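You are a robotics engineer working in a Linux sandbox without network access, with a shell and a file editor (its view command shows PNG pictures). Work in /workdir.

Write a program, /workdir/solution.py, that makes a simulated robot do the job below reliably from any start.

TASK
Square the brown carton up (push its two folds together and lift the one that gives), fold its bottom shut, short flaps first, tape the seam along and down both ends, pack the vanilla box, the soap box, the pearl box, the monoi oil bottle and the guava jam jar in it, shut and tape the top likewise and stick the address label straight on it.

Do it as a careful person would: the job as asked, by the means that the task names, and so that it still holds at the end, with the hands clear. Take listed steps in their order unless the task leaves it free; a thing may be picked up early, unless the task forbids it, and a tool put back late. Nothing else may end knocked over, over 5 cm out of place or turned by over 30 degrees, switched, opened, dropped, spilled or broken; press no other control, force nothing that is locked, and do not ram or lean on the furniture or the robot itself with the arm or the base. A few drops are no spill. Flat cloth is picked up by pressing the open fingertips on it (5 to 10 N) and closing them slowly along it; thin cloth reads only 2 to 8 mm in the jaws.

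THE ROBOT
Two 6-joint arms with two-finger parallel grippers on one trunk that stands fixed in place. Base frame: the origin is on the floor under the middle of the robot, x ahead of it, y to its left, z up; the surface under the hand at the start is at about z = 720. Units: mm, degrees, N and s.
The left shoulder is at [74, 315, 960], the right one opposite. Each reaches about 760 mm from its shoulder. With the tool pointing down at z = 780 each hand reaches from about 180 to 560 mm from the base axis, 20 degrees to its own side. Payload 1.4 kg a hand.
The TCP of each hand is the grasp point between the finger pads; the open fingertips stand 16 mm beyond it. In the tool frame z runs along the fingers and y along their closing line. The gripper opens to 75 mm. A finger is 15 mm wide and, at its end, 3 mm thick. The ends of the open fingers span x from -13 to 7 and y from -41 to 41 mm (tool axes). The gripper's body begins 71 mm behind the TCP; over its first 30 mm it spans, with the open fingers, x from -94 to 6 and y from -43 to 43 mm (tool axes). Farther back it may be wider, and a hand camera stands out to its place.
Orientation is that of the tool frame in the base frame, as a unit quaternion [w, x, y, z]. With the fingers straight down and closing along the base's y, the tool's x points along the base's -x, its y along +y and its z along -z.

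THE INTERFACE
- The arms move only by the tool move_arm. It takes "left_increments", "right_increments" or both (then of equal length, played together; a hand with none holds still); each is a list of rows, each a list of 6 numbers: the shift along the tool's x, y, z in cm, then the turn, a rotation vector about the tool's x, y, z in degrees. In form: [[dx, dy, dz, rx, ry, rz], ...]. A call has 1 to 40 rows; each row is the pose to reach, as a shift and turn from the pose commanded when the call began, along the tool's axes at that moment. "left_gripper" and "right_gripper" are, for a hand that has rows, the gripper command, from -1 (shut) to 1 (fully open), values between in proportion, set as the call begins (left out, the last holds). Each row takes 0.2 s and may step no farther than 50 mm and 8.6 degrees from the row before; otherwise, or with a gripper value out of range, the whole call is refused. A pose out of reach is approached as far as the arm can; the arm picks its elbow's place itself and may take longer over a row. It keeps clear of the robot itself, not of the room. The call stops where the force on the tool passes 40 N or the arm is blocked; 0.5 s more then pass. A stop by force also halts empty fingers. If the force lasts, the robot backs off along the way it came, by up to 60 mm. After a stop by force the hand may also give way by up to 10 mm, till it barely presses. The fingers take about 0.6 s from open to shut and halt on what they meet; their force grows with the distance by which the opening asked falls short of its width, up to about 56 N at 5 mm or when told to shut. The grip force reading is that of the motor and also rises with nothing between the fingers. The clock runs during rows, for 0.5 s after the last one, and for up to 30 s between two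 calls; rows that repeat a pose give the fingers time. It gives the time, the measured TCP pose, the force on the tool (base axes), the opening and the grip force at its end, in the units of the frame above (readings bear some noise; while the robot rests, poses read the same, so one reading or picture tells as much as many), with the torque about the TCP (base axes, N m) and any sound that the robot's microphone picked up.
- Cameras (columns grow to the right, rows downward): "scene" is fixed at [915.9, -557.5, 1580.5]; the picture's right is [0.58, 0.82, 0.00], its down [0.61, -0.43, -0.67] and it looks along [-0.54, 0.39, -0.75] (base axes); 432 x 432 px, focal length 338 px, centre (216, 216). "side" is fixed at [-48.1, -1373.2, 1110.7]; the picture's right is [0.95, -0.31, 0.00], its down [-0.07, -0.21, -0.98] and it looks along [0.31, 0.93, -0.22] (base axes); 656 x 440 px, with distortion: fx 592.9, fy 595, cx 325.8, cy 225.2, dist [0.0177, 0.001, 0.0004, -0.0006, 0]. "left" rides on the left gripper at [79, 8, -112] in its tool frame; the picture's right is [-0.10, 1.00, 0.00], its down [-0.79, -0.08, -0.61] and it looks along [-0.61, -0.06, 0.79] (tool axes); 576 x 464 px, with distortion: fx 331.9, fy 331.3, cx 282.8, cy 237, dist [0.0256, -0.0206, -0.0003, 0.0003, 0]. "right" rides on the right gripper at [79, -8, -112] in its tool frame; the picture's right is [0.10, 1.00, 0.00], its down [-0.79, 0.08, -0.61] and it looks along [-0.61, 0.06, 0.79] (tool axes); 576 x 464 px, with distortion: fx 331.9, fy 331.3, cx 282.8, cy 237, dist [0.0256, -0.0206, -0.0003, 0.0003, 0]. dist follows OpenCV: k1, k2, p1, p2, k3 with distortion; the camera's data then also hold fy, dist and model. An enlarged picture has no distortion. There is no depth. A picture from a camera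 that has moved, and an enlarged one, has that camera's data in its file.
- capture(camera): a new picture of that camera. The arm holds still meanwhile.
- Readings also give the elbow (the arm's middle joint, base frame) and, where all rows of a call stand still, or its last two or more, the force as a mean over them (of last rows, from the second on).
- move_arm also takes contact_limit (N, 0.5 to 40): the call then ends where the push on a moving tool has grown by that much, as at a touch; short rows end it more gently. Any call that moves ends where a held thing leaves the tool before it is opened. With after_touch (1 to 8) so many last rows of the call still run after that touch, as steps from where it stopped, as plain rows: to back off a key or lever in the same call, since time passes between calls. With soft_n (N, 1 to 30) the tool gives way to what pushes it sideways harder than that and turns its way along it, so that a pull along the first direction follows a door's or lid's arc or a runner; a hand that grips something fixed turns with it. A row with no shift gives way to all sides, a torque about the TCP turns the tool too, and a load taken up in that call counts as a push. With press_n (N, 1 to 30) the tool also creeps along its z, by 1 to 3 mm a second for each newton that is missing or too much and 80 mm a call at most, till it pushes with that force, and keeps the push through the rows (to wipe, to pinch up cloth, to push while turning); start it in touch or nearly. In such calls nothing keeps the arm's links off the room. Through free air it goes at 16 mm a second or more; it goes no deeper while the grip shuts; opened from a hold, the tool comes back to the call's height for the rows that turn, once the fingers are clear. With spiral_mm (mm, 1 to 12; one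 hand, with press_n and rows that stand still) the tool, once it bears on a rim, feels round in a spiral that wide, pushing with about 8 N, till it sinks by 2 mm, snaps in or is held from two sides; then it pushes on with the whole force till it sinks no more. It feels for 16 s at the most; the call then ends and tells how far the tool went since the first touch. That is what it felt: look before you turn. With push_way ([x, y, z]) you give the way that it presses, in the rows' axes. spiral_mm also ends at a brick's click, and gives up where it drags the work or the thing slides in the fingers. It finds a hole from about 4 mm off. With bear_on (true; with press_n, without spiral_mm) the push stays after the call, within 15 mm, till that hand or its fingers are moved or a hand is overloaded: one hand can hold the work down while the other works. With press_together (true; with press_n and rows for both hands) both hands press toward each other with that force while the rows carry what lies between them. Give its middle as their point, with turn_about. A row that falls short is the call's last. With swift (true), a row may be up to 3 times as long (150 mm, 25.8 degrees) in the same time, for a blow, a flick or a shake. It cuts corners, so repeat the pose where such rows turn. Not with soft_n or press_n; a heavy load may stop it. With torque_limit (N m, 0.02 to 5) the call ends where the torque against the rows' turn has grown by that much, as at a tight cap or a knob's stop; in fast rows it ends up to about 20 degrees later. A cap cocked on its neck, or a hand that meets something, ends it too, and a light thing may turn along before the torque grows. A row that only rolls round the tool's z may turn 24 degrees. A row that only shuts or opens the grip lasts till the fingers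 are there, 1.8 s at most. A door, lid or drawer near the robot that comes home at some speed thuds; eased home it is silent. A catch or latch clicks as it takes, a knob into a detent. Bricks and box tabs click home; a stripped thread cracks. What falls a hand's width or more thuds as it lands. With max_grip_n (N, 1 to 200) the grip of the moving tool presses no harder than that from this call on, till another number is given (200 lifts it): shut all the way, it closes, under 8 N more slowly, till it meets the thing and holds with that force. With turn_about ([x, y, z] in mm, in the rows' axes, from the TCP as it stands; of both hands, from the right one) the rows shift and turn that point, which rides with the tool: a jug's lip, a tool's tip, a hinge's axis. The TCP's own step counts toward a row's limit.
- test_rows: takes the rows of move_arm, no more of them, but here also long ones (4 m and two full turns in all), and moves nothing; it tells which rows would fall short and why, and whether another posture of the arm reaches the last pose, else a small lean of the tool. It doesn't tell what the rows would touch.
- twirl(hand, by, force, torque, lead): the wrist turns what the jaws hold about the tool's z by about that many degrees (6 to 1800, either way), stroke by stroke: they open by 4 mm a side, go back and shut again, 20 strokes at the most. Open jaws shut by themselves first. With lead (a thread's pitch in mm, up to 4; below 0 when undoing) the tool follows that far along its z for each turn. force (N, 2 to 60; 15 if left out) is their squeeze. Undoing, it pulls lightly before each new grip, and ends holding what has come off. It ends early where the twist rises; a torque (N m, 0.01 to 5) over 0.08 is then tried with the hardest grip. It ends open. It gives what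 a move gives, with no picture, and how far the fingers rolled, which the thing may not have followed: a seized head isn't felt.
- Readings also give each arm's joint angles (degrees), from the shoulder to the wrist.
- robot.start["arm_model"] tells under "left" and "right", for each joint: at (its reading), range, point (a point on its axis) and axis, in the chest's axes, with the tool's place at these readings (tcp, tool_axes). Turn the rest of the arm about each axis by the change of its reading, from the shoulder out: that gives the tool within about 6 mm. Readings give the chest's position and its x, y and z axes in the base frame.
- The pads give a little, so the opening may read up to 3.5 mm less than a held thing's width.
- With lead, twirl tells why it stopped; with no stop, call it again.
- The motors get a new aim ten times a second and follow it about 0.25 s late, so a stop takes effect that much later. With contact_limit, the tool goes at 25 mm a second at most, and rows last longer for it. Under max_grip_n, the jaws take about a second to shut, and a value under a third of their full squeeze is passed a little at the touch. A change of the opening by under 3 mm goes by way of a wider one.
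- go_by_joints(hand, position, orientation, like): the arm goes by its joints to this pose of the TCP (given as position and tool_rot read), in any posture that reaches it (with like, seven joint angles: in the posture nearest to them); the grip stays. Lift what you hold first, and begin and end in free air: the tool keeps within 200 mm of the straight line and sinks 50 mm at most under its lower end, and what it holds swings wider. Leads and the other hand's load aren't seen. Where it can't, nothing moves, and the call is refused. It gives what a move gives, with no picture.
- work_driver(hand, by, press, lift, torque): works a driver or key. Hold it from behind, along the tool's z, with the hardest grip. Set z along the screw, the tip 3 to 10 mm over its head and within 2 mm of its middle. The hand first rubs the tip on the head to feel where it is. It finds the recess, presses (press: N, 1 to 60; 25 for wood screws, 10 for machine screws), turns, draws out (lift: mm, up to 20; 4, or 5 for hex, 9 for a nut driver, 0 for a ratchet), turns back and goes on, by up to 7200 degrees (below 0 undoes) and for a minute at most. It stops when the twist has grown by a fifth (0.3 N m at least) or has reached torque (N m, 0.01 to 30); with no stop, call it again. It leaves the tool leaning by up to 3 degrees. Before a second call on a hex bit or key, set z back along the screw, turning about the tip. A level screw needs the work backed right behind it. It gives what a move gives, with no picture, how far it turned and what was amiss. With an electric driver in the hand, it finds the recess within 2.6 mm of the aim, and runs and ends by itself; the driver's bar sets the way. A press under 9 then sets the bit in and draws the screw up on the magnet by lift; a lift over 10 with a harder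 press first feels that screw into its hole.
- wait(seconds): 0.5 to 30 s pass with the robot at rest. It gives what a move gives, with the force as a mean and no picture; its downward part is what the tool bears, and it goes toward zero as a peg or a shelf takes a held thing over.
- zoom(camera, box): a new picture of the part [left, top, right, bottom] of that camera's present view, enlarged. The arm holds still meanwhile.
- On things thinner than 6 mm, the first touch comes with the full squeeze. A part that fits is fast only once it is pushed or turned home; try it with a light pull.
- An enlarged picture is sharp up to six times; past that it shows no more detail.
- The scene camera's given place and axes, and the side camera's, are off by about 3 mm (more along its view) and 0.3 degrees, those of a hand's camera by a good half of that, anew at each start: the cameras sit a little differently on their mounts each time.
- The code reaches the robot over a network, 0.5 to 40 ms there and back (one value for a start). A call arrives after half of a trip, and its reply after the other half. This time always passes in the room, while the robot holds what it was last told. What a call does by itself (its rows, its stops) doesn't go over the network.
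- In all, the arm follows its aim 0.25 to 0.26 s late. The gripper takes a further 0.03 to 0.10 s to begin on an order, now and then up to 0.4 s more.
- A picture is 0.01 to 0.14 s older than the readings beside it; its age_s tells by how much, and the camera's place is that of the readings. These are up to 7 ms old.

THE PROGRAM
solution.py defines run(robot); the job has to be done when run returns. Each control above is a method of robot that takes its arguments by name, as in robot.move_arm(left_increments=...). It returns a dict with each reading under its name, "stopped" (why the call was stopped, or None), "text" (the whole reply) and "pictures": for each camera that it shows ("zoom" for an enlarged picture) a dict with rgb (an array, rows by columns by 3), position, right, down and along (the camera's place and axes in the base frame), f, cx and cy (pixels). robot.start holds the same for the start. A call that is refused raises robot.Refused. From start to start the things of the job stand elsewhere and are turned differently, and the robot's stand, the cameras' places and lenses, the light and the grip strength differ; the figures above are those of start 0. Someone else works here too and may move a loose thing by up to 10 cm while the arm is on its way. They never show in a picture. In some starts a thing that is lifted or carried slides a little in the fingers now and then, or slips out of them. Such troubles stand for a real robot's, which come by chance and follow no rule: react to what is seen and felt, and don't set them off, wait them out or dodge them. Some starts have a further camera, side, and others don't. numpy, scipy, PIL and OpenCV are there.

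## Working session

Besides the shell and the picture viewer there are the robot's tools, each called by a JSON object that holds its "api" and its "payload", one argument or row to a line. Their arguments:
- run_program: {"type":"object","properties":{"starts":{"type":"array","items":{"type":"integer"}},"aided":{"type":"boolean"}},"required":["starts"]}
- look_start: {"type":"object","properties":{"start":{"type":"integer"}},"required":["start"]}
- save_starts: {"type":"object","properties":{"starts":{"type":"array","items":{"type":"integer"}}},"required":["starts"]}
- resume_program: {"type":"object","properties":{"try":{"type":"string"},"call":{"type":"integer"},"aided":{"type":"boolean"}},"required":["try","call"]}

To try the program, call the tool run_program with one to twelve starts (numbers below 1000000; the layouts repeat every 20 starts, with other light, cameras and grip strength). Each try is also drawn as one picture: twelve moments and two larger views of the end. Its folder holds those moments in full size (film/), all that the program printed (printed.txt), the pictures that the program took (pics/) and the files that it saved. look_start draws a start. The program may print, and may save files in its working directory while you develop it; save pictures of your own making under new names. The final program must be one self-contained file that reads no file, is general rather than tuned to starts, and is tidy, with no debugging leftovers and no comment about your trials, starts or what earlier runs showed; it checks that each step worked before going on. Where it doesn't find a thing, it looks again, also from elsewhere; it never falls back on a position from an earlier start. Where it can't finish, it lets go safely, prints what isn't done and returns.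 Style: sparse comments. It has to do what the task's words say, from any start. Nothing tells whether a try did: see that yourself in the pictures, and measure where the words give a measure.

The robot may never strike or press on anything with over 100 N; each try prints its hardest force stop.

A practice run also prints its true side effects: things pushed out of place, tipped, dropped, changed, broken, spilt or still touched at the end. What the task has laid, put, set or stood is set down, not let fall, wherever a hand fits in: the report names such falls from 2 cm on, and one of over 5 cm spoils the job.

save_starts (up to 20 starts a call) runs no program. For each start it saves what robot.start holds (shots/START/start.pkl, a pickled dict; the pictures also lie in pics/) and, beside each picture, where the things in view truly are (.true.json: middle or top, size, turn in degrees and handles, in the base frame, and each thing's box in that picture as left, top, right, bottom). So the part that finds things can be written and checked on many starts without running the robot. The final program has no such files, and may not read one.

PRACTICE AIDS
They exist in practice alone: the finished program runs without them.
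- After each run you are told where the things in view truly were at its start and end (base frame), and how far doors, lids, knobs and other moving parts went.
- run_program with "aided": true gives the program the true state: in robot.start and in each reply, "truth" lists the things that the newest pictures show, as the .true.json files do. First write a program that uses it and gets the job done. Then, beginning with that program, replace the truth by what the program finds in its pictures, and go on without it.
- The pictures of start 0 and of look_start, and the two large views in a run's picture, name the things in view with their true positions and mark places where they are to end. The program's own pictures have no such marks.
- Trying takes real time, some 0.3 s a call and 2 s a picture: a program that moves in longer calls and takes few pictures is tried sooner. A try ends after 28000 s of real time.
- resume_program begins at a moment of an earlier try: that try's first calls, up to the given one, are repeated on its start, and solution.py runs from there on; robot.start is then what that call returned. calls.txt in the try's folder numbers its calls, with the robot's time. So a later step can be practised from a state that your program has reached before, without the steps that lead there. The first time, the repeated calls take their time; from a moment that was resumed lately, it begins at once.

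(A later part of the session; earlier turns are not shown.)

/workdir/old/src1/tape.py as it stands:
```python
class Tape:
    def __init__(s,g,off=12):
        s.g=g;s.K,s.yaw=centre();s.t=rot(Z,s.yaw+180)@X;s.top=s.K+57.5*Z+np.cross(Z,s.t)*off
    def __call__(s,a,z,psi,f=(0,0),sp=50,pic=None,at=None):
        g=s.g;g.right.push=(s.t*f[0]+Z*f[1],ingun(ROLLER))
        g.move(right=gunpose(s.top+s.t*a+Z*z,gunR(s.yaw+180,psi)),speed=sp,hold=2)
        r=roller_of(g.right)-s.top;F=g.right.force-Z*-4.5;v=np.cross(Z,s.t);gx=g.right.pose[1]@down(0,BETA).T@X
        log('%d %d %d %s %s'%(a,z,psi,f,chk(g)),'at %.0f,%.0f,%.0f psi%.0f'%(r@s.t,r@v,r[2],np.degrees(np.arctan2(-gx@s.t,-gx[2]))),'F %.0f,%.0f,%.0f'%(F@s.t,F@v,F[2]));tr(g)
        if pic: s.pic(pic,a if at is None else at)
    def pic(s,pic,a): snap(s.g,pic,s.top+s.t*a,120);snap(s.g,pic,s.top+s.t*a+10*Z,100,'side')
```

View /workdir/view/a.png

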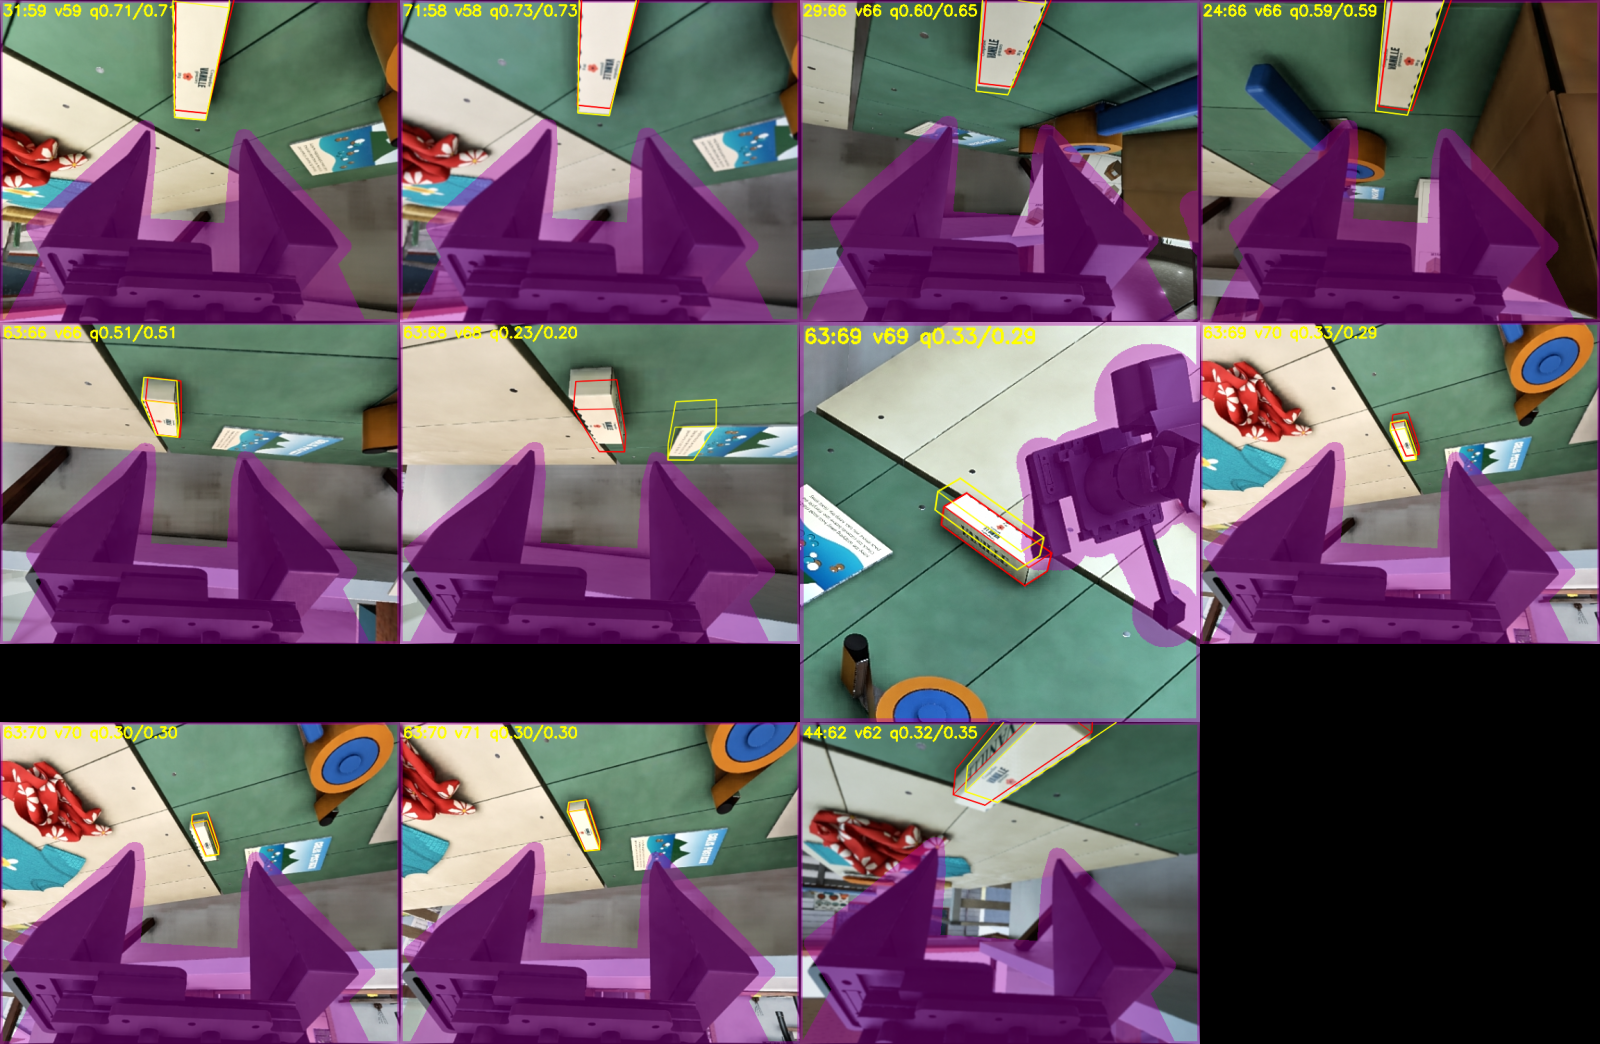

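```bash
cd /workdir; cat src/body.py src/motion.py
```

```text
# Shapes for keeping clear: balls (x, y, z, radius) for the robot, blocks (centre, axes, half size) for the rest

def beads(a, b, r, r2=None):
    r2 = r if r2 is None else r2
    n = int(np.linalg.norm(np.subtract(b, a)) / (0.55 * (r + r2))) + 2
    return np.linspace(np.r_[a, r], np.r_[b, r2], n)


PALM = np.vstack([beads((x, -29, -85), (x, 29, -85), 15) for x in (-80, -55, -30, -8)]
                 + [beads((-44, 0, -115), (-44, 0, -170), 31), beads((10, 0, -92), (70, 0, -115), 9), [[85, 0, -122, 21]]])
FINGER = np.vstack([beads((3, 2, 12), (-3, 14, -58), 4, 13), beads((-10, 2, 12), (-50, 8, -35), 4, 9),
                    beads((-50, 8, -35), (-85, 14, -58), 9, 13), beads((-15, 6, -15), (-40, 14, -58), 7, 13)])


def hand_balls(width):
    finger = FINGER + [0, width / 2, 0, 0]
    return np.vstack([PALM, finger, finger * [1, -1, 1, 1]])


def placed(balls, p, R):
    centres = np.einsum("...ij,nj->...ni", R, balls[:, :3]) + p[..., None, :]
    return np.concatenate([centres, np.broadcast_to(balls[:, 3:], centres.shape[:-1] + (1,))], -1)


def link_balls(side, q):
    _, _, (shoulder, elbow, wrist, swivel) = forward(side, q)
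    bend = rz(-SIGN[side] * q[..., 0]) @ Y
    knee = elbow + rz(-SIGN[side] * q[..., 0]) @ ry(q[..., 1] + q[..., 2] - 90) @ Z * 60
    motor = swivel + 62 * np.cross(unit(swivel - wrist), bend)
    rods = []
    for a, b, r, n in ((shoulder, elbow, 48, 6), (knee, wrist, 44, 7), (wrist, motor, 38, 4), (swivel, motor, 36, 2)):
        centres = a[..., None, :] + np.linspace(0, 1, n)[:, None] * (b - a)[..., None, :]
        rods.append(np.concatenate([centres, np.full(centres.shape[:-1] + (1,), r)], -1))
    return np.concatenate(rods, -2)


def gap(a, b):
    """The least gap between two sets of balls, for each pose of a stack."""
    p, q = a[..., :3], b[..., :3]
    square = (p * p).sum(-1)[..., :, None] + (q * q).sum(-1)[..., None, :] - 2 * p @ np.swapaxes(q, -1, -2)
    return (np.sqrt(np.maximum(square, 0)) - a[..., :, None, 3] - b[..., None, :, 3]).min((-1, -2))


def block_gap(balls, blocks):
    """The least gap between balls and blocks, for each pose of a stack."""
    centre, R, half = (np.array(part) for part in zip(*blocks))
    points = balls[..., :3].reshape(-1, 3)
    x, y, z = (abs(points @ R[:, :, k].T - (centre * R[:, :, k]).sum(1)) - half[:, k] for k in range(3))
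    d = np.sqrt(sum(np.maximum(v, 0) ** 2 for v in (x, y, z))) + np.minimum(np.maximum(np.maximum(x, y), z), 0)
    return (d.min(1).reshape(balls.shape[:-1]) - balls[..., 3]).min(-1)


CORNERS = np.array(list(itertools.product((-1, 1), repeat=3)), float)


def corners(block):
    centre, R, half = block
    return centre + (CORNERS * half) @ R.T


def block_balls(block, r):
    """Balls that fill a block."""
    centre, R, half = block
    r = min(r, half.min())
    grid = np.array(list(itertools.product(*(np.linspace(r - h, h - r, int(1.4 * (h - r) / r + 1.9)) for h in half))))
    return np.column_stack([centre + grid @ R.T, np.full(len(grid), r * 1.15)])


# Moving

FRICTION = vec(0.18, 0.55, 0.58, 0.55, 0.55, 0.3)
STIFFNESS = vec(80, 80, 80, 10, 10, 10) * np.pi / 180
BACKLASH = 0.08
MOST_LEAD = 93
ROWS = 40
BODY = ((25, 0, 828), (138, 426, 30)), ((0, 0, 1200), (40, 40, 400)), ((60, 300, 920), (50, 50, 70)), ((60, -300, 920), (50, 50, 70))
NOTHING = np.zeros((0, 4))


def each(value, side):
    return value[side] if isinstance(value, dict) else value


def true_pose(side, q, lag, cal):
    """cal: six joint offsets, the shift and tilt of the arm's base, and the shift and turn of the camera on its mount."""
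    p, R, _ = forward(side, q + cal[:6] - BACKLASH * lag)
    tilt = rx(cal[9]) @ ry(cal[10])
    return (p - base(side)) @ tilt.T + base(side) + cal[6:9], tilt @ R


def home_pose(side, swing):
    turn = rz(SIGN[side] * swing)
    return base(side) + turn @ vec(175, 180 * SIGN[side], 50), turn @ down(-25 * SIGN[side], 10)


class Arm:
    """One arm: its calibration, what it was last told and where it truly is."""

    def __init__(self, side, reply):
        self.side = side
        self.cal = np.zeros(17)
        self.lag = np.zeros(6)
        self.bias = np.zeros(6)
        self.thing = self.load = self.push = self.hold = None
        self.held, self.gripped, self.unsure = NOTHING, 0.0, False
        self.read(reply)
        self.told = pose_of(reply, side)
        self.aim = self.pose

    def read(self, reply):
        self.q = joints(self.side, *pose_of(reply, self.side))[0]
        self.angles = list(reply[self.side + "_joint angles"])
        self.width = reply[self.side + "_gripper_width"]
        self.force = np.array(reply[self.side + "_wrist_force"])

    @property
    def pose(self):
        return true_pose(self.side, self.q, self.lag, self.cal)

    @property
    def miss(self):
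        return self.pose[0] - self.aim[0]

    @property
    def laden(self):
        """Whether its load bends the arm so much that its camera is off."""
        return self.load is not None and self.load[0][2] > 2

    def joints(self, p, R):
        tilt = rx(self.cal[9]) @ ry(self.cal[10])
        q, spare = joints(self.side, (p - base(self.side) - self.cal[6:9]) @ tilt + base(self.side), tilt.T @ R)
        return q - self.cal[:6], spare

    def motor(self, p, R):
        return self.joints(p, R)[0]

    def margin(self, p, R):
        """The least distance from a limit, in degrees; negative out of reach."""
        q, spare = self.joints(p, R)
        return np.minimum(spare / 2, np.minimum(q - LIMITS[:, 0], LIMITS[:, 1] - q).min(-1))

    def balls(self, pose=None, width=None, held=NOTHING):
        p, R = pose or self.pose
        hand = np.vstack([hand_balls(self.width if width is None else width), self.held, held])
        return np.concatenate([link_balls(self.side, joints(self.side, p, R)[0]), placed(hand, p, R)], -2)

    def give(self, q, R, *loads):
        """How far the soft joints must be led to bear a load or to push; each is (force, point of the tool)."""
        J, lead = jacobian(self.side, q), np.zeros(6)
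        for force, point in filter(None, loads):
            lead += (J[:3].T @ force * 180 / np.pi + J[3:].T @ np.cross(R @ point, force)) / 1000 / STIFFNESS
        return lead

    def lead(self, pose, *loads):
        """How far the command lies beyond the pose; the robot takes too long a lead for a blocked arm."""
        q = self.motor(*pose)
        return np.linalg.norm(jacobian(self.side, q)[:3] @ self.give(q, pose[1], *loads))

    def order(self, p, R):
        q = self.motor(p, R)
        self.lag = np.clip(self.lag + (q - self.motor(*self.aim)) / 0.2, -1, 1)
        self.aim = (p, R)
        give = self.give(q, R, self.load, self.push) * MOST_LEAD / max(self.lead(self.aim, self.load, self.push), MOST_LEAD)
        q = q + (FRICTION + BACKLASH) * self.lag + self.bias + give
        return forward(self.side, np.clip(q, LIMITS[:, 0] + 0.3, LIMITS[:, 1] - 0.3))[:2]


class Mover:
    """Moves the arms to true poses and keeps them clear of what is known to stand about."""

    def __init__(self, robot):
        self.robot = robot
        self.arm = {side: Arm(side, robot.start) for side in SIGN}
        self.left, self.right = self.arm["left"], self.arm["right"]
        self.blocks = {"robot": [(vec(*centre), np.eye(3), vec(*half)) for centre, half in BODY]}
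        self.homes = {side: home_pose(side, 0) for side in SIGN}
        self.dice = np.random.default_rng(0)

    def take(self, reply):
        for arm in self.arm.values():
            arm.read(reply)
        return reply

    def wait(self, seconds):
        self.take(self.robot.wait(seconds=seconds))

    def in_steps(self, orders):
        """The commanded poses, with more between them where a row would be too long."""
        poses = {side: [self.arm[side].told] + path for side, path in orders.items()}
        fine = {side: [] for side in poses}
        for k in range(min(map(len, orders.values()))):
            n = int(np.ceil(max(max(d / 48, a / 8.3, 1) for d, a in (apart(p[k], p[k + 1]) for p in poses.values()))))
            for side, p in poses.items():
                fine[side] += [between(p[k], p[k + 1], (i + 1) / n) for i in range(n)]
        return fine

    def increments(self, orders):
        steps = {side: [relative(self.arm[side].told, pose) for pose in path[:ROWS]] for side, path in orders.items()}
        return {side + "_increments": [np.r_[p / 10, rotvec(R)].tolist() for p, R in rows] for side, rows in steps.items()}

    def leave_out_short(self, orders):
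        """Replaces each row that would fall short by the one before it."""
        text = self.robot.test_rows(**self.increments(orders))["text"]
        for side, rows in re.findall(r"(left|right) hand would fall short: row ([\d, ]+)", text):
            for k in map(int, rows.replace(",", " ").split()):
                orders[side][k - 1] = orders[side][k - 2] if k > 1 else self.arm[side].told

    def after_stop(self, reply, moving, going_on):
        """A stop makes the measured pose the commanded one, for both arms."""
        for side, arm in self.arm.items():
            arm.told = pose_of(reply, side)
        for side, arm in self.arm.items():
            if side not in moving and arm.push:
                self.send({side: [arm.order(*arm.aim)]}, {}, {})
            elif not going_on:
                arm.aim, arm.bias = arm.pose, np.zeros(6)

    def send(self, orders, grip, options):
        """Plays commanded poses; False if the robot stopped short of their end."""
        goals, cuts = {side: path[-1] for side, path in orders.items()}, 0
        options = dict(options, **{side + "_gripper": float(np.clip(width / 37.5 - 1, -1, 1)) for side, width in grip.items()})
        while all(orders.values()) and cuts < 5:
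            orders = self.in_steps(orders)
            reply = self.take(self.robot.move_arm(**self.increments(orders), **options))
            ended = re.search(r"(?:stopped in|as far as the arm can:) row (\d+)", reply["text"])
            done, stop = int(ended.group(1)) if ended else ROWS, reply["stopped"] or ""
            short = dict(re.findall(r"(left|right) hand out of reach.*?short by ([\d.]+) mm", reply["text"]))
            for side, path in orders.items():
                arm = self.arm[side]
                before, last = ([arm.told] + path[:done])[-2:]
                arm.told = between(last, before, min(float(short.get(side, 0)) / max(apart(last, before)[0], 0.1), 1))
                arm.unsure |= side in short
            if stop:
                self.after_stop(reply, orders, "held thing left" in stop)
            for arm in (self.arm[side] for side in orders):
                if len(arm.held) and arm.width < arm.gripped - 6:
                    arm.aim = arm.pose
                    raise Slipped("a thing has slipped out of the %s hand" % arm.side)
            if stop and "held thing left" not in stop:
                return False
            orders = {side: path[min(done, len(path)) - bool(stop):] for side, path in orders.items()}
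            cuts += bool(short or stop)
            if short and all(orders.values()):
                self.leave_out_short(orders)
        lost = [self.arm[side] for side, goal in goals.items() if apart(self.arm[side].told, goal)[0] > 10]
        for arm in lost:
            arm.aim, arm.bias = arm.pose, np.zeros(6)
        return not lost

    def resume_track(self, arm):
        """After a row that fell short, only a move by the joints tells what the arm is commanded to."""
        pose = forward(arm.side, arm.q)[:2]
        x, y, z, w = Rotation.from_matrix(pose[1]).as_quat()
        try:
            self.take(self.robot.go_by_joints(hand=arm.side, position=pose[0].tolist(), orientation=[w, x, y, z], like=arm.angles))
            arm.told, arm.aim, arm.unsure = pose, arm.pose, False
        except self.robot.Refused:
            pass

    def move(self, left=None, right=None, speed=150, turn=35, grip=None, hold=0, **options):
        """Takes the tools through their waypoints, in step with each other."""
        paths = {side: [self.arm[side].aim] + (path if isinstance(path, list) else [path])
                 for side, path in (("left", left), ("right", right)) if path is not None}
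        longest = max(map(len, paths.values()))
        paths = {side: path + path[-1:] * (longest - len(path)) for side, path in paths.items()}
        times = np.cumsum([0] + [max(max(d / speed, a / turn, 1e-4) for d, a in (apart(p[k], p[k + 1]) for p in paths.values()))
                                 for k in range(longest - 1)])
        orders = {side: [] for side in paths}
        for t in np.linspace(0, times[-1], int(np.ceil(times[-1] / 0.2)) + 1)[1:]:
            k = min(np.searchsorted(times, t - 1e-9), longest - 1) - 1
            for side, path in paths.items():
                orders[side].append(self.arm[side].order(*between(path[k], path[k + 1], (t - times[k]) / (times[k + 1] - times[k]))))
        return self.send({side: rows + rows[-1:] * hold for side, rows in orders.items()}, grip or {}, options)

    def go(self, side, path, width=None, **options):
        return self.move(**{side: path}, grip=None if width is None else {side: width}, **options)

    def grip(self, side, width, force=200):
        self.send({side: [self.arm[side].told] * 4}, {side: width}, {"max_grip_n": force})
        self.arm[side].gripped = self.arm[side].width
        return self.arm[side].width

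    def settle(self, *sides, tol=1.5):
        """Takes out what is left between the aim and the pose reached; for free air only."""
        for _ in range(2):
            todo = {}
            for side in sides:
                arm = self.arm[side]
                d, a = apart(arm.pose, arm.aim)
                if d > tol or a > tol / 2:
                    miss = arm.motor(*arm.aim) + BACKLASH * arm.lag - arm.q
                    arm.bias = np.clip(arm.bias + miss, -6, 6)
                    arm.lag = np.where(abs(miss) > 0.1, np.sign(miss), arm.lag)
                    todo[side] = arm.aim
            if todo:
                self.move(**todo)

    def relax(self, *sides):
        for side in sides or SIGN:
            self.arm[side].push = None

    def clearance(self, balls, skip=(), also=()):
        """For each pose, an arm's gap to the table, to the things about and to its own upper part."""
        own, balls = gap(balls[..., 1:6:2, :], balls[..., 19:, :]), balls[..., 6:, :]
        body = balls[..., :13 + len(PALM), :] if "table" in skip else balls
        return np.min([own, (body[..., 2] - body[..., 3]).min(-1) - TABLE, self.distance(balls, skip, also)], 0)

    def distance(self, balls, skip=(), also=()):
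        return block_gap(balls, [block for name, blocks in self.blocks.items() if name not in skip for block in blocks] + list(also))

    def room(self, paths, width=0, skip=("carton", "table"), alone=False, also=(), held=NOTHING):
        """How well the poses suit, in mm: the least of reach, clearance and the gap between the arms."""
        poses = {side: stack(path) for side, path in paths.items()}
        least = min(2.5 * self.arm[side].margin(*pose).min() for side, pose in poses.items())
        if least < -10:
            return least - 30
        balls = {side: self.arm[side].balls(pose, each(width, side), held if side == list(paths)[-1] else NOTHING) for side, pose in poses.items()}
        for some in balls.values():
            least = min(least, self.clearance(some, skip, also).min())
        if not alone:
            pair = [balls[side] if side in balls else self.arm[side].balls() for side in SIGN]
            least = min(least, gap(*pair).min() - 30)
        return least

    def room_to_push(self, side, pose, push):
        """The robot refuses a command that comes near its body, and the command for a push lies well beyond the pose."""
        arm = self.arm[side]
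        q = arm.motor(*pose)
        commands = forward(side, q + np.linspace(0, 1, 5)[:, None] * arm.give(q, pose[1], push))[:2]
        return min(block_gap(arm.balls(commands, 0)[:, 6:], self.blocks["robot"]).min() + 3, (MOST_LEAD + 26 - arm.lead(pose, push)) / 2)

    def choose(self, score, *ranges, enough=12, cost=None):
        """The best of all combinations, and its room: room counts up to enough, less the cost.

        A score may yield several rooms, the quick ones first; the least counts. Options early in their ranges cost less.
        """
        cost = cost or (lambda *option: 0.4 * sum(list(values).index(value) for values, value in zip(ranges, option)))
        best, chosen = -np.inf, None
        for option in sorted(itertools.product(*ranges), key=lambda option: cost(*option)):
            price, room = cost(*option), np.inf
            if enough - price <= best:
                break
            rooms = score(*option)
            for part in [rooms] if np.isscalar(rooms) else rooms:
                room = min(room, part)
                if room - price <= best:
                    break
            else:
                best, chosen = min(room, enough) - price, (option, room)
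        return chosen

    def way(self, side, goal, width, skip):
        """Poses of a free way to the goal, straight in the joints between up to two turning points."""
        arm, other = self.arm[side], self.arm[OTHER[side]].balls()
        a, b = joints(side, *arm.aim)[0], joints(side, *goal)[0]

        def sample(vias, n=7):
            nodes = np.vstack([a, vias, b])
            return np.vstack([np.linspace(nodes[k], nodes[k + 1], n + 1)[1:] for k in range(3)])

        def cost(vias):
            q = np.vstack([a, sample(vias)])
            p, R, _ = forward(side, q)
            balls = arm.balls((p, R), width)
            free = np.minimum(self.clearance(balls, skip), gap(balls[:, ::2], other[::2]) - 35)
            steps = np.linalg.norm(np.diff(p, axis=0), axis=1) + 1.5 * np.linalg.norm(np.diff(q, axis=0), axis=1)
            run = np.r_[0, np.cumsum(steps)]
            need = np.minimum(32, np.minimum(free[0] + 0.15 * run, free[-1] + 0.15 * (run[-1] - run)))
            short = np.maximum(need - free, 0).max() + np.maximum(3 - arm.margin(p, R)[1:-1], 0).max()
            return 40 * short + run[-1] + 3 * max(steps.max() - 90, 0), short

        def raised(pose, up):
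            lean = leaning(heading(pose[0] - base(side)), up / 8)
            return joints(side, pose[0] + up * Z, lean @ pose[1])[0]

        best = np.array([a + (b - a) / 3, b + (a - b) / 3])
        value, short = cost(best)
        if short > 1:
            tries = [np.array([raised(arm.aim, u), raised(goal, v)]) for u in (10, 70, 140, 220) for v in (10, 70, 140, 220)]
            for k in range(240):
                if k >= len(tries) and short < 1 and k > 40:
                    break
                vias = tries[k] if k < len(tries) else best + self.dice.normal(size=(2, 6)) * self.dice.choice([4, 10, 22])
                vias = np.clip(vias, LIMITS[:, 0] + 6, LIMITS[:, 1] - 12)
                found = cost(vias)
                if found[0] < value:
                    best, (value, short) = vias, found
        return list(zip(*forward(side, sample(best))[:2]))[:-1] + [goal]

    def travel(self, side, goal, width=None, skip=(), speed=230, turn=45):
        arm = self.arm[side]
        arm.push, arm.bias = None, np.zeros(6)
        for attempt in range(4):
            if arm.unsure:
                self.resume_track(arm)
            if not self.go(side, self.way(side, goal, max(arm.width, width or 0), skip), width, speed=speed, turn=turn):
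                self.go(side, shifted(arm.aim, vec(-15, 25 * SIGN[side], 25)))
            elif attempt or np.linalg.norm(arm.miss) < 16:
                return
            else:
                arm.unsure = True
        raise Trouble("the %s arm found no free way" % side)

    def arrive(self, goals, width=None):
        """Brings one hand or both to their goals, with the other arm out of the way."""
        def clear(side):
            return gap(self.arm[side].balls(goals[side], each(width, side)), self.arm[OTHER[side]].balls())

        order = sorted(goals, key=clear, reverse=True)
        if clear(order[0]) < 90 and not self.arm[OTHER[order[0]]].push:
            self.home(OTHER[order[0]])
        for side in order:
            self.travel(side, goals[side], each(width, side))

    def home(self, *sides):
        for side in sorted(sides or SIGN, key=lambda s: -self.arm[s].aim[0][1] * SIGN[s]):
            if apart(self.arm[side].aim, self.homes[side])[0] > 20:
                self.travel(side, self.homes[side])
```

```bash
cd /workdir; cat src/tape.py
```

```text
# Shutting the long flaps and taping the seam

ROLLER = vec(141.5, -50.5, 29)
GUN_GRASP = vec(-47, -17, 24)
NOSE_DOWN = np.array([[0, 1, 0], [0, 0, -1], [-1, 0, 0]], float)
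WALL = HALF_A + CARD / 2 + 12
# The roller's way: along the seam, above the top, and the gun's lean. Leaning more at the far end, the gun's side
# plate would meet the edge; leaning less at the near end, its blade cuts the tape.
OVER_END = (145, 72, 24)
FAR_WALL = ((152, 24, 20), (147, -42, 13), (WALL, -42, 13), (WALL, -26, 14), (WALL, -11, 17))
FAR_EDGE = ((142, 4, 22), (134, 20, 26), (116, 20, 28))
NEAR_EDGE = ((-122, 20, 37), (-143, 15, 43), (-144, -11, 48), (-WALL, -11, 48))
NEAR_WALL = ((-WALL, -48, 52),)
CUT = ((-WALL, -48, 44), (-138, -48, 36), (-141, -48, 28))
AWAY = ((-165, -40, 30), (-165, 40, 30))
SEAM_START, HALFWAY, PAST_PIN, SEAM_END = (109, 12, 28), (77, 12, 22), (-62, 12, 32), (-112, 12, 34)
HOLDING = 13
# For the sake of reach, the gun may be skewed and banked a little at the near and the far end
TWISTS = ((0, 0), (5, 0), (0, -7), (5, -7), (9, -7)), ((0, 0), (-5, 0), (-5, 7))


def gun_grasp(place, slant):
    origin, R = standing(place)
    return origin + R @ GUN_GRASP, R @ down(0, slant)


def gun_hold(slant):
    return relative(gun_grasp(0 * X, slant), standing(0 * X))


def roller_pose(carton, hold, twists, a, height, lean):
    (near_skew, near_bank), (far_skew, far_bank) = twists
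    skew, bank = np.interp(a, (-120, 120), (near_skew, far_skew)), np.interp(a, (-135, -115, 115, 135), (near_bank, 0, 0, far_bank))
    return carrying(hold, carton.top(a, 0, height), rz(carton.yaw + skew) @ rx(bank) @ ry(-lean) @ NOSE_DOWN, ROLLER)


def straddle_pose(carton, turn, pitch, height):
    """The open fingers, one on each long flap."""
    return tip(carton.top(-40, 0, height), down(carton.yaw + turn, pitch), vec(6, 0, 16))


def pin_pose(carton, turn, pitch, height):
    return tip(carton.top(50, 48, height), down(carton.yaw + turn, pitch), CORNER)


def tape_share(views, carton, end):
    """How much of the seam (0) or of the wall at one end (-1, 1) is redder along its middle than beside it; None if it is not seen."""
    spots = [(end * (WALL - 12), -depth) for depth in range(12, 36, 4)] if end else [(a, 0) for a in range(-108, 109, 9)]
    points = np.array([[carton.top(a, b, height) for b in (-9, 9, -42, 42)] for a, height in spots])
    normal, redder = (end * rz(carton.yaw) @ X if end else Z), []
    for view in views:
        if unit(view.p - points[0, 0]) @ normal > 0.2:
            colours = view.at(cv2.GaussianBlur(np.float32(view.rgb), (0, 0), 1.5) + 5, points)
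            red = np.log(colours[..., 0] / colours[..., 1])
            redder.append(np.where(view.at(view.clear, points).all(1), red[:, :2].max(1) - red[:, 2:].mean(1), -np.inf))
    redder = np.max(redder + [np.full(len(spots), -np.inf)], 0)
    seen = np.isfinite(redder)
    return (redder[seen] > 0.035).mean() if seen.mean() > 0.4 else None


class Taper(Folder):
    def plan_roller(self, carton, hold):
        """The gun's twists at both ends, and the room that they leave."""
        def score(rows, twist):
            path = [roller_pose(carton, hold, (twist, twist), *at) for at in rows]
            return self.room({"right": path}, 22, alone=True, held=balls)

        balls = KINDS["tape gun"].balls(hold)
        ends = (SEAM_END,) + NEAR_EDGE[1:3] + NEAR_WALL + CUT[-1:] + AWAY, (OVER_END,) + FAR_WALL[:2] + FAR_EDGE[:1]
        plans = [self.choose(lambda twist: score(rows, twist), twists, enough=22, cost=lambda twist: 0.6 * abs(twist[0]) + abs(twist[1]))
                 for rows, twists in zip(ends, TWISTS)]
        twists = [plan[0][0] for plan in plans]
        return twists, min(room for _, room in plans) - 0.3 * np.abs(twists).sum()

    def plan_slant(self, carton):
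        def score(slant):
            yield self.plan_roller(carton, gun_hold(slant))[1]
            yield self.gun_room(carton, slant) + 10

        return self.choose(score, (34, 28, 22, 40), enough=22)

    def plan_beside(self, carton, pose, width, rows, *ranges):
        """How the left hand is best held on the carton while the gun goes through these rows."""
        def score(*option):
            yield self.room({"left": [pose(carton, *option, 90)]}, width, alone=True) + 10
            yield 2 * self.room_to_push("left", pose(carton, *option, 0), (-HOLDING * Z, TIP))
            yield self.room({"left": [pose(carton, *option, height) for height in (0, 25) for _ in rows], "right": guns * 2},
                            {"left": width, "right": 22}, held=KINDS["tape gun"].balls(hold))

        hold = gun_hold(34)
        twists = self.plan_roller(carton, hold)[0]
        guns = [roller_pose(carton, hold, twists, *at) for at in rows]
        return self.choose(score, *ranges, enough=22)

    def plan_straddle(self, carton):
        return self.plan_beside(carton, straddle_pose, 60, (HALFWAY,), (0, -10, -20, 15, -30), (50, 55, 45))

    def plan_pin(self, carton):
        return self.plan_beside(carton, pin_pose, 0, (PAST_PIN,) + CUT[-1:] + AWAY, (-90, -70, -50), (38, 46, 28))

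    def gun_room(self, carton, slant):
        pose = gun_grasp(self.places["tape gun"], slant)
        path = [pose, hover(pose), shifted(pose, 100 * Z)]
        return self.room({"right": path}, 50, ("carton", "table", "tape gun"), True, [carton.bulk()])

    def tape_room(self, carton):
        carton = carton.moved(flaps=carton.flaps * [[0], [1]] + [[90], [0]])
        yield self.plan_slant(carton)[1]
        yield self.plan_flaps(carton, False)[1] + 8
        yield self.plan_straddle(carton)[1]
        yield self.plan_pin(carton)[1] + 16

    def fold_long(self, side, option, start, weight=0.0):
        """Folds a long flap. The other hand pushes against that, and the carton goes where it yields; or it presses down."""
        carton, other = self.carton, self.arm[OTHER[side]]
        angles = [start] + [angle for angle in (10, 20, 31, 43, 56, 72, 90) if angle > min(start + 5, 80)]
        for before, angle in zip(angles, angles[1:]):
            normal = carton.on_flap(flap_of(carton, side, False), (before + angle) / 2, 0)[1]
            if not weight and before < 50:
                self.carton = slid(carton, b=other.miss @ rz(carton.yaw)[:, 1])
            self.arm[side].push = -6.5 * normal, TIP
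            other.push = (3 if weight else 6.5) * normal * vec(1, 1, 0) - weight * Z, TIP
            moved = self.move(**{side: flap_pose(self.carton, side, False, option, angle), other.side: other.aim}, speed=80, hold=1)
            if not moved or (angle < 60 and (self.arm[side].miss - other.miss * (not weight)) @ normal > 22):
                return False
        return True

    def crease_long(self, first):
        """Folds the long flaps one after the other and holds them; let go, they spring back only halfway."""
        def angle(side):
            return self.carton.flaps[0, flap_of(self.carton, side, False)]

        second = OTHER[first]
        options = self.come_to_flaps(False, {first: 74, second: 35 if angle(second) < 20 else 10})
        folded = self.fold_long(first, options[first], angle(first))
        if folded:
            self.relax(second)
            self.arm[first].push = -12 * Z, TIP
            self.move(**{first: self.arm[first].aim, second: [flap_pose(self.carton, second, False, options[second], angle(second), *at)
                                                              for at in ((35, 14), (74, 14), (74, 0))]}, speed=80)
            folded = self.fold_long(second, options[second], angle(second), 14)
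        if folded:
            self.wait(20)
        self.relax()
        way = ((75, 4), (55, 8), (35, 20), (20, 60)) if folded else ((20, 30), (10, 60))
        self.move(**{side: [flap_pose(self.carton, side, False, options[side], at, gap=gap) for at, gap in way] for side in SIGN}, speed=80)
        self.carton.flaps[0, ::2] = 53 if folded else 15
        self.note_carton(self.carton)
        if not folded:
            self.see_carton("left", "right", loose=(1.5, 25, 4))

    def see_gun(self):
        """Looks how the gun lies in the hand; gives how well that fits."""
        gun = self.right
        gun.held = NOTHING
        view = self.shoot("left")
        gun.hold, quality = find_gun(view, gun.pose, gun.hold)
        gun.held = KINDS["tape gun"].balls(gun.hold)
        return quality

    def fetch_gun(self):
        """Brings the gun to the far end of the seam, before the camera of the left hand; gives its twists."""
        def plan():
            twists, room = self.plan_roller(self.carton, self.right.hold)
            watching = shifted(straddle_pose(self.carton, -15, 52, 95), 15 * self.carton.outward(2))
            return {"left": watching, "right": roller_pose(self.carton, self.right.hold, twists, *OVER_END)}, room

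        for _ in range(8):
            try:
                slant = self.plan_slant(self.carton)[0][0]
                if not self.pick("right", "tape gun", lambda place: gun_grasp(place, slant), 50, 22, 200):
                    if not self.gun_fell:
                        self.gun_rest = self.places["tape gun"]
                    continue
                room = self.approach(plan, {"left": 75, "right": None}, loose=(1.5, 14, 4))
                if self.see_gun() > 0.2 and self.plan_roller(self.carton, self.right.hold)[1] > min(room, 6) - 8:
                    return self.plan_roller(self.carton, self.right.hold)[0]
                self.put("right", "tape gun", self.gun_rest, 50)
            except Slipped:
                self.gun_fell = True
                self.find_dropped("right", "tape gun")
        raise Trouble("the tape gun does not stay in the hand")

    def shut_long(self, straddle):
        """Presses both long flaps down with the left hand and tells whether they are shut."""
        sprung = self.carton.flaps[0, ::2].min() < 70
        self.go("left", straddle_pose(self.carton, *straddle, 55), speed=80)
        self.settle("left")
        for height, width, weight in ((38, 75, 0), (25, 75, 5), (12, 64, 9), (0, 50, HOLDING)):
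            self.left.push = -weight * Z * (sprung or height == 0), TIP
            self.go("left", straddle_pose(self.carton, *straddle, height), width, speed=35, hold=1)
        self.carton.flaps[0] = 90
        return abs(self.left.miss[2] + 2) < 9

    def tape(self):
        """Runs the tape up the far wall, along the seam and down the near wall, while the left hand keeps the carton still."""
        def roller():
            p, R = gun.pose
            return (p + R @ point - self.carton.top(0, 0, -rise)) @ rz(self.carton.yaw)

        def roll(rows, onward=0, weight=0, against=0):
            gun.push = rz(self.carton.yaw) @ vec(onward, 0, -weight), point
            if self.left.push:
                self.left.push = rz(self.carton.yaw) @ vec(against, 0, -HOLDING), TIP
            self.move(self.left.aim if self.left.push else None,
                      [shifted(roller_pose(self.carton, gun.hold, twists, *row), -rise * Z) for row in rows], speed=50, turn=20, hold=1)

        gun, twists, rise = self.right, self.fetch_gun(), 0
        point, straddle = gun.hold[0] + gun.hold[1] @ ROLLER, self.plan_straddle(self.carton)[0]
        roll(FAR_WALL[:1])
        self.settle("right")
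        if not (self.carton.shutting and self.shut_long(straddle)):
            return
        roll(FAR_WALL[1:3])
        roll(FAR_WALL[2:3], -5, against=3)
        sag = np.clip(FAR_WALL[2][1] - roller()[2], -5, 12)
        roll([(a, height + sag, lean) for a, height, lean in FAR_WALL[3:]], -5, against=3)
        self.carton = slid(self.carton, np.clip(roller()[0] + 1.5 - WALL, -15, 15))
        for inward in (0, 12, 24):
            roll(FAR_EDGE, -0.5)
            a = FAR_EDGE[-1][0] + np.clip(SEAM_START[0] - roller()[0], -20, 5) - inward
            roll([(a, 18, SEAM_START[2]), (a, *SEAM_START[1:])], -0.5)
            roll([(a, *SEAM_START[1:])], -1, 8)
            if roller()[2] > 1:
                break
        roll([HALFWAY], -1.5, 9, 1)
        self.relax("left")
        self.go("left", [straddle_pose(self.carton, *straddle, 20), shifted(straddle_pose(self.carton, *straddle, 50), rz(self.carton.yaw) @ vec(-30, 130, 0))])
        self.home("left")
        roll([PAST_PIN], -1, 8)
        pin = self.plan_pin(self.carton)[0]
        self.travel("left", pin_pose(self.carton, *pin, 45), 0)
        self.go("left", pin_pose(self.carton, *pin, 0), speed=50)
        self.left.push, a = (-HOLDING * Z, TIP), SEAM_END[0] + 14
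        for part in (1, 0.8, 0):
            roll([(a, *SEAM_END[1:])], 0, 7)
            a += part * np.clip(SEAM_END[0] - roller()[0], -20, 5)
        # Resting on the top, the roller shows how much higher it truly is than reckoned
        rise = np.clip(SEAM_END[1] - 1 - roller()[2], -3, 12)
        for outward in (0, 10, 20):
            roll([(a - outward, height, lean) for a, height, lean in NEAR_EDGE[:-1]])
            if roller()[2] < -4:
                break
        roll(NEAR_EDGE[-1:])
        roll(NEAR_EDGE[-1:], 5, 0.5, -4)
        roll(NEAR_WALL, 5, 1, -4)
        roll(CUT, 5.5, 1, -4)
        roll(AWAY)

    def to_taping(self):
        self.bring(self.tape_room, self.edge_range(430, 90), (-140, -110, -170, -80, -200, -50, -230), (5, 0, 10, -5, 15, -10, 20),
                   lift=15 * (self.carton.stance == "legs"), enough=20)

    def taped(self):
        """Whether tape shows along the seam and down both ends."""
        self.home()
        shut, sprung = (self.carton.moved(flaps=np.array([[angle, 90, angle, 90], self.carton.flaps[1]])) for angle in (90, 53))
        self.note_carton(shut)
        self.see_carton(loose=(1.5, 1, 4), others=[sprung])
        carton = self.carton
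        if carton.flaps[0, ::2].mean() < 75:
            return False
        views = [self.look("right", carton.top(-70, 0, -20), 330, 0, 22), self.zoom(carton.top(0, 0, -20), 190)]
        shares = [tape_share(views, carton, end) for end in (-1, 0, 1)]
        return all(share is None or share > 0.7 for share in shares)

    def seal(self):
        for first in ("left", "right") * 3:
            if not self.carton.shutting:
                self.crease_long(first)
            if not self.carton.shutting:
                continue
            try:
                self.tape()
                self.relax()
                self.go("left", shifted(self.left.pose, 60 * Z))
                self.put("right", "tape gun", self.gun_rest, 50)
            except Slipped:
                self.relax()
                self.go("left", shifted(self.left.pose, 60 * Z))
                self.home("left")
                self.gun_fell = True
                self.find_dropped("right", "tape gun")
            if self.taped():
                return
        raise Trouble("the seam is not taped from end to end")
```

```bash
cd /workdir; grep -n "GOODS" src/*.py tools/*.py | head; cat src/carton.py | sed -n 1,75p; cat tools/fake.py | head -80; cat tools/t20.py
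```

```text
src/things.py:55:GOODS = list(KINDS)[:5]
tools/t23.py:8:        for k in GOODS: g.blocks.pop(k)


# The carton

LENGTH, WIDTH, HEIGHT, FLAP, CARD = 240.0, 170.0, 111.0, 85.5, 3.5
HALF_A, HALF_B, LID = 121.7, 87.0, 57.5
LYING = np.array([[0, 0, 1], [1, 0, 0], [0, 1, 0]], float)


class Carton:
    """Its place (x, y, turn), the way it stands, the angle of its walls and those of its flaps.

    Lying, the place is that of the wall on the table. Standing, the turn is that of the seam. The walls are
    numbered right, far, left, near; flaps[0] are at the upper (or far) end, flaps[1] at the other.
    """

    def __init__(self, place, stance="lying", walls=2.0):
        self.place, self.stance, self.walls = np.array(place, float), stance, walls
        self.flaps = np.zeros((2, 4))

    @property
    def yaw(self):
        return self.place[2]

    @property
    def centre(self):
        return vec(*self.place[:2], TABLE + {"lying": WIDTH / 2 + CARD, "legs": HEIGHT / 2 + FLAP, "upright": LID}[self.stance])

    @property
    def shutting(self):
        """Whether both long flaps are far enough down to hide the short ones."""
        return self.flaps[0, ::2].min() > 42

    def at(self, a=0.0, b=0.0, c=0.0):
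        return self.centre + rz(self.yaw) @ vec(a, b, c)

    def floor(self, a, b, height):
        return self.at(a, b, TABLE + height - self.centre[2])

    def top(self, a, b, height):
        return self.at(a, b, LID + height)

    def outward(self, k):
        return rz(self.yaw + 90 * (k - 1)) @ X

    def on_flap(self, k, angle, reach, along=0.0):
        """A point in an upper flap folded by this angle, so far from its crease, and its outer normal."""
        out, t = self.outward(k), np.radians(angle)
        half, high = (HALF_A, HEIGHT / 2 - CARD) if k % 2 else (HALF_B, HEIGHT / 2)
        point = self.centre + half * out + high * Z + reach * (np.cos(t) * Z - np.sin(t) * out) + along * np.cross(Z, out)
        return point, np.cos(t) * out + np.sin(t) * Z

    def facing(self, yaw):
        """The same standing carton, with its seam reckoned the way nearer to yaw."""
        half_turns = round((yaw - self.yaw) / 180)
        return self.moved(self.place + 180 * half_turns * Z, flaps=np.roll(self.flaps, 2 * half_turns, 1))

    def moved(self, place=None, **changes):
        twin = Carton(self.place if place is None else place, self.stance, self.walls)
        twin.flaps = self.flaps.copy()
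        twin.__dict__.update(changes)
        return twin

    def blocks(self):
        """The four walls, then the flaps of each end."""
        slant = rz(180 - self.walls) @ X * WIDTH
        corner = vec(-LENGTH / 2, -WIDTH / 2, 0) if self.stance == "lying" else -(LENGTH * X + slant) / 2
        ring = corner + np.array([0 * X, LENGTH * X, LENGTH * X + slant, slant])
        walls, flaps = [], ([], [])
        for k in range(4):
            edge = ring[(k + 1) % 4] - ring[k]
            R = rz(heading(edge))
            middle, half, high = ring[k] + edge / 2 - R[:, 1] * CARD / 2, np.linalg.norm(edge) / 2, HEIGHT / 2 - CARD * (k % 2)
            walls.append((middle, R, vec(half, CARD / 2, high)))
            for end, up in enumerate((1, -1)):
"""Kinematic stand-in for the robot; the pictures are blank."""
class Fake:
    class Refused(Exception): pass
    def __init__(s,n):
        s.start=start(n);s.pose={k:pose_of(s.start,k) for k in SIGN};s.w={k:75 for k in SIGN};s.t=0;s.n=0;s.trace=[];s.hold={k:0 for k in SIGN}
    def reply(s):
        r=dict(text='',stopped=None,clock=s.t);s.n+=1
        for k,(p,R) in s.pose.items():
            x,y,z,w=Rotation.from_matrix(R).as_quat();r.update({k+'_joint angles':[0]*7,k+'_position':p,k+'_tool_rot':[w,x,y,z],k+'_gripper_width':max(s.w[k],s.hold[k]),k+'_wrist_force':[0,0,0]})
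        return r
    def wait(s,seconds): s.t+=seconds;return s.reply()
    def move_arm(s,**a):
        for k in SIGN:
            if k+'_increments' in a:
                rows=np.array(a[k+'_increments']);p,R=s.pose[k];s.pose[k]=p+R@rows[-1,:3]*10,R@from_rotvec(rows[-1,3:])
                assert len(rows)<=40
                if k+'_gripper' in a: s.w[k]=(a[k+'_gripper']+1)*37.5
        s.t+=.2*len(rows)+.5;return s.reply()
    def capture(s,camera): s.t+=0;return dict(pictures={camera:s.start['pictures'][camera]})
    def zoom(s,camera,box): return dict(pictures={'zoom':s.start['pictures'][camera]})
"""offline feasibility: t20.py layouts [verbose]"""
exec(open('tools/common.py').read());exec(open('tools/fake.py').read())
import traceback
KN=pickle.load(open('tools/known.pkl','rb')) if os.path.exists('tools/known.pkl') else {}
V=len(sys.argv)>2
gapes=lambda *a:True
class G(Packer):
    def take(s,r):
        Packer.take(s,r)
        for a in s.arm.values():a.q=a.motor(*a.aim)+BACKLASH*a.lag
        return r
    def see_carton(s,*a,**k): s.note_carton(s.carton);return 0
    def see_thing(s,*a): return True
    def see_gun(s,*a): return 1
    def taped(s): s.home();return True
    def shoot(s,*a): pass
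    def label(s): s.lay_label(*s.take_label());s.press_label(np.r_[s.carton.top(15,40,0)[:2],0])
    def zoom(s,*a): pass
    def grip(s,side,w,f=200):
        s.robot.hold[side]=s.expect if w==0 else 0;s.expect=3
        return Packer.grip(s,side,w,f)
    def pick(s,side,name,plan,opening,width,force): s.expect=width;return Packer.pick(s,side,name,plan,opening,width,force)
    def drag(s,place,lift): s.out.append('drag'+I(place)+':%d'%s.plan_drag(place)[1]);Packer.drag(s,place,lift)
    def slide_flat(s,*a): s.out.append('slide'+I(a));Packer.slide_flat(s,*a)
    def restage(s,*a): Packer.restage(s,*a);s.out.append('restage '+a[1][:4]+I(s.places[a[1]]));return True
    def choose(s,*a,**k):
        s.depth+=1;r=Packer.choose(s,*a,**k);s.depth-=1
        if s.depth==0 and (V or r[1]<5) and not any(f.name in('short_room','slot_room','tape_room','plan_turn') for f in traceback.extract_stack()):
            t='%s%s:%d'%(traceback.extract_stack()[-2].name.replace('plan_',''),'('+','.join(x[0] if isinstance(x,str) else str(x).replace(' ','') if isinstance(x,tuple) else '%d'%x for x in r[0])+')',r[1])
            if t not in s.out and (V or traceback.extract_stack()[-3].name not in('short_room','slot_room','<lambda>','<genexpr>','make_room')):s.out.append(t)
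        return r
    def move(s,left=None,right=None,**k):
        r=Packer.move(s,left,right,**k)
        for n,p in(('left',left),('right',right)):
            if p is not None:
                m=s.arm[n].margin(*stack(p if isinstance(p,list) else [p])).min()
                if m<0:s.out.append('REACH %s %s %d'%([f.name for f in traceback.extract_stack() if f.name not in('go','move')][-1],n[0],m))
        who=[f.name for f in traceback.extract_stack() if f.name not in('go','move')][-1]
        for n,p in(('left',left),('right',right)):
            if p is not None:
                d=block_gap(s.arm[n].balls(s.arm[n].told)[6:],s.blocks['robot'])
                if d<2:s.out.append('BODY %s %s %d'%(who,n[0],d))
        g=gap(s.left.balls(s.left.told),s.right.balls(s.right.told))
        if g<25:s.out.append('CGAP %s %d'%(who,g))
        g=gap(s.left.balls(s.left.aim),s.right.balls(s.right.aim))
        if g<33:s.out.append('GAP %s %d'%([f.name for f in traceback.extract_stack() if f.name not in('go','move')][-1],g))
        return r
def I(v): return ','.join('%d'%round(x) for x in np.ravel(v))
def setup(n):
    g=G(Fake(n));g.depth=0;g.expect=3;g.out=[];T=truth(n);v=g.masked(g.scene)
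    g.edge=table_edge([v]);g.note_carton(Carton(flat(T)))
    k=KN.get(n,{})
    g.blocks['poster']=k.get('poster') or poster_blocks(poster_foot([v],vec(g.edge+390,g.carton.floor(0,-60,0)[1],0)))
    for name in KINDS:
        p=k.get(name,trueplace(T,name))
        if p is None:
            p,q=find([v],name,vec(g.edge+210,g.carton.floor(0,-60,0)[1]+(370 if name not in('tape gun','vanilla box') else -400),0),(220,260,180));g.out.append('?'+name[:4]+I(p)+' %.2f'%q)
        g.note(name,p)
    g.gun_rest=g.places["tape gun"];g.home();return g
if __name__=='__main__':
  for n in eval(sys.argv[1]):
    g=setup(n);t0=time.time();print('#',n,'edge %d'%g.edge,I(g.carton.place),*g.out)
    for st in STEPS[1:]:
        g.out=[];t=time.time()
        try: getattr(g,st)()
        except Trouble as e: print('  ',st,'TROUBLE',e,*g.out);break
        if V or g.out or time.time()-t>20: print('  ',st,I(g.carton.place),'cpu%d'%(time.time()-t),*g.out)
    print('   t%d calls %d cpu %d'%(g.robot.t,g.robot.n,time.time()-t0),flush=True)
```

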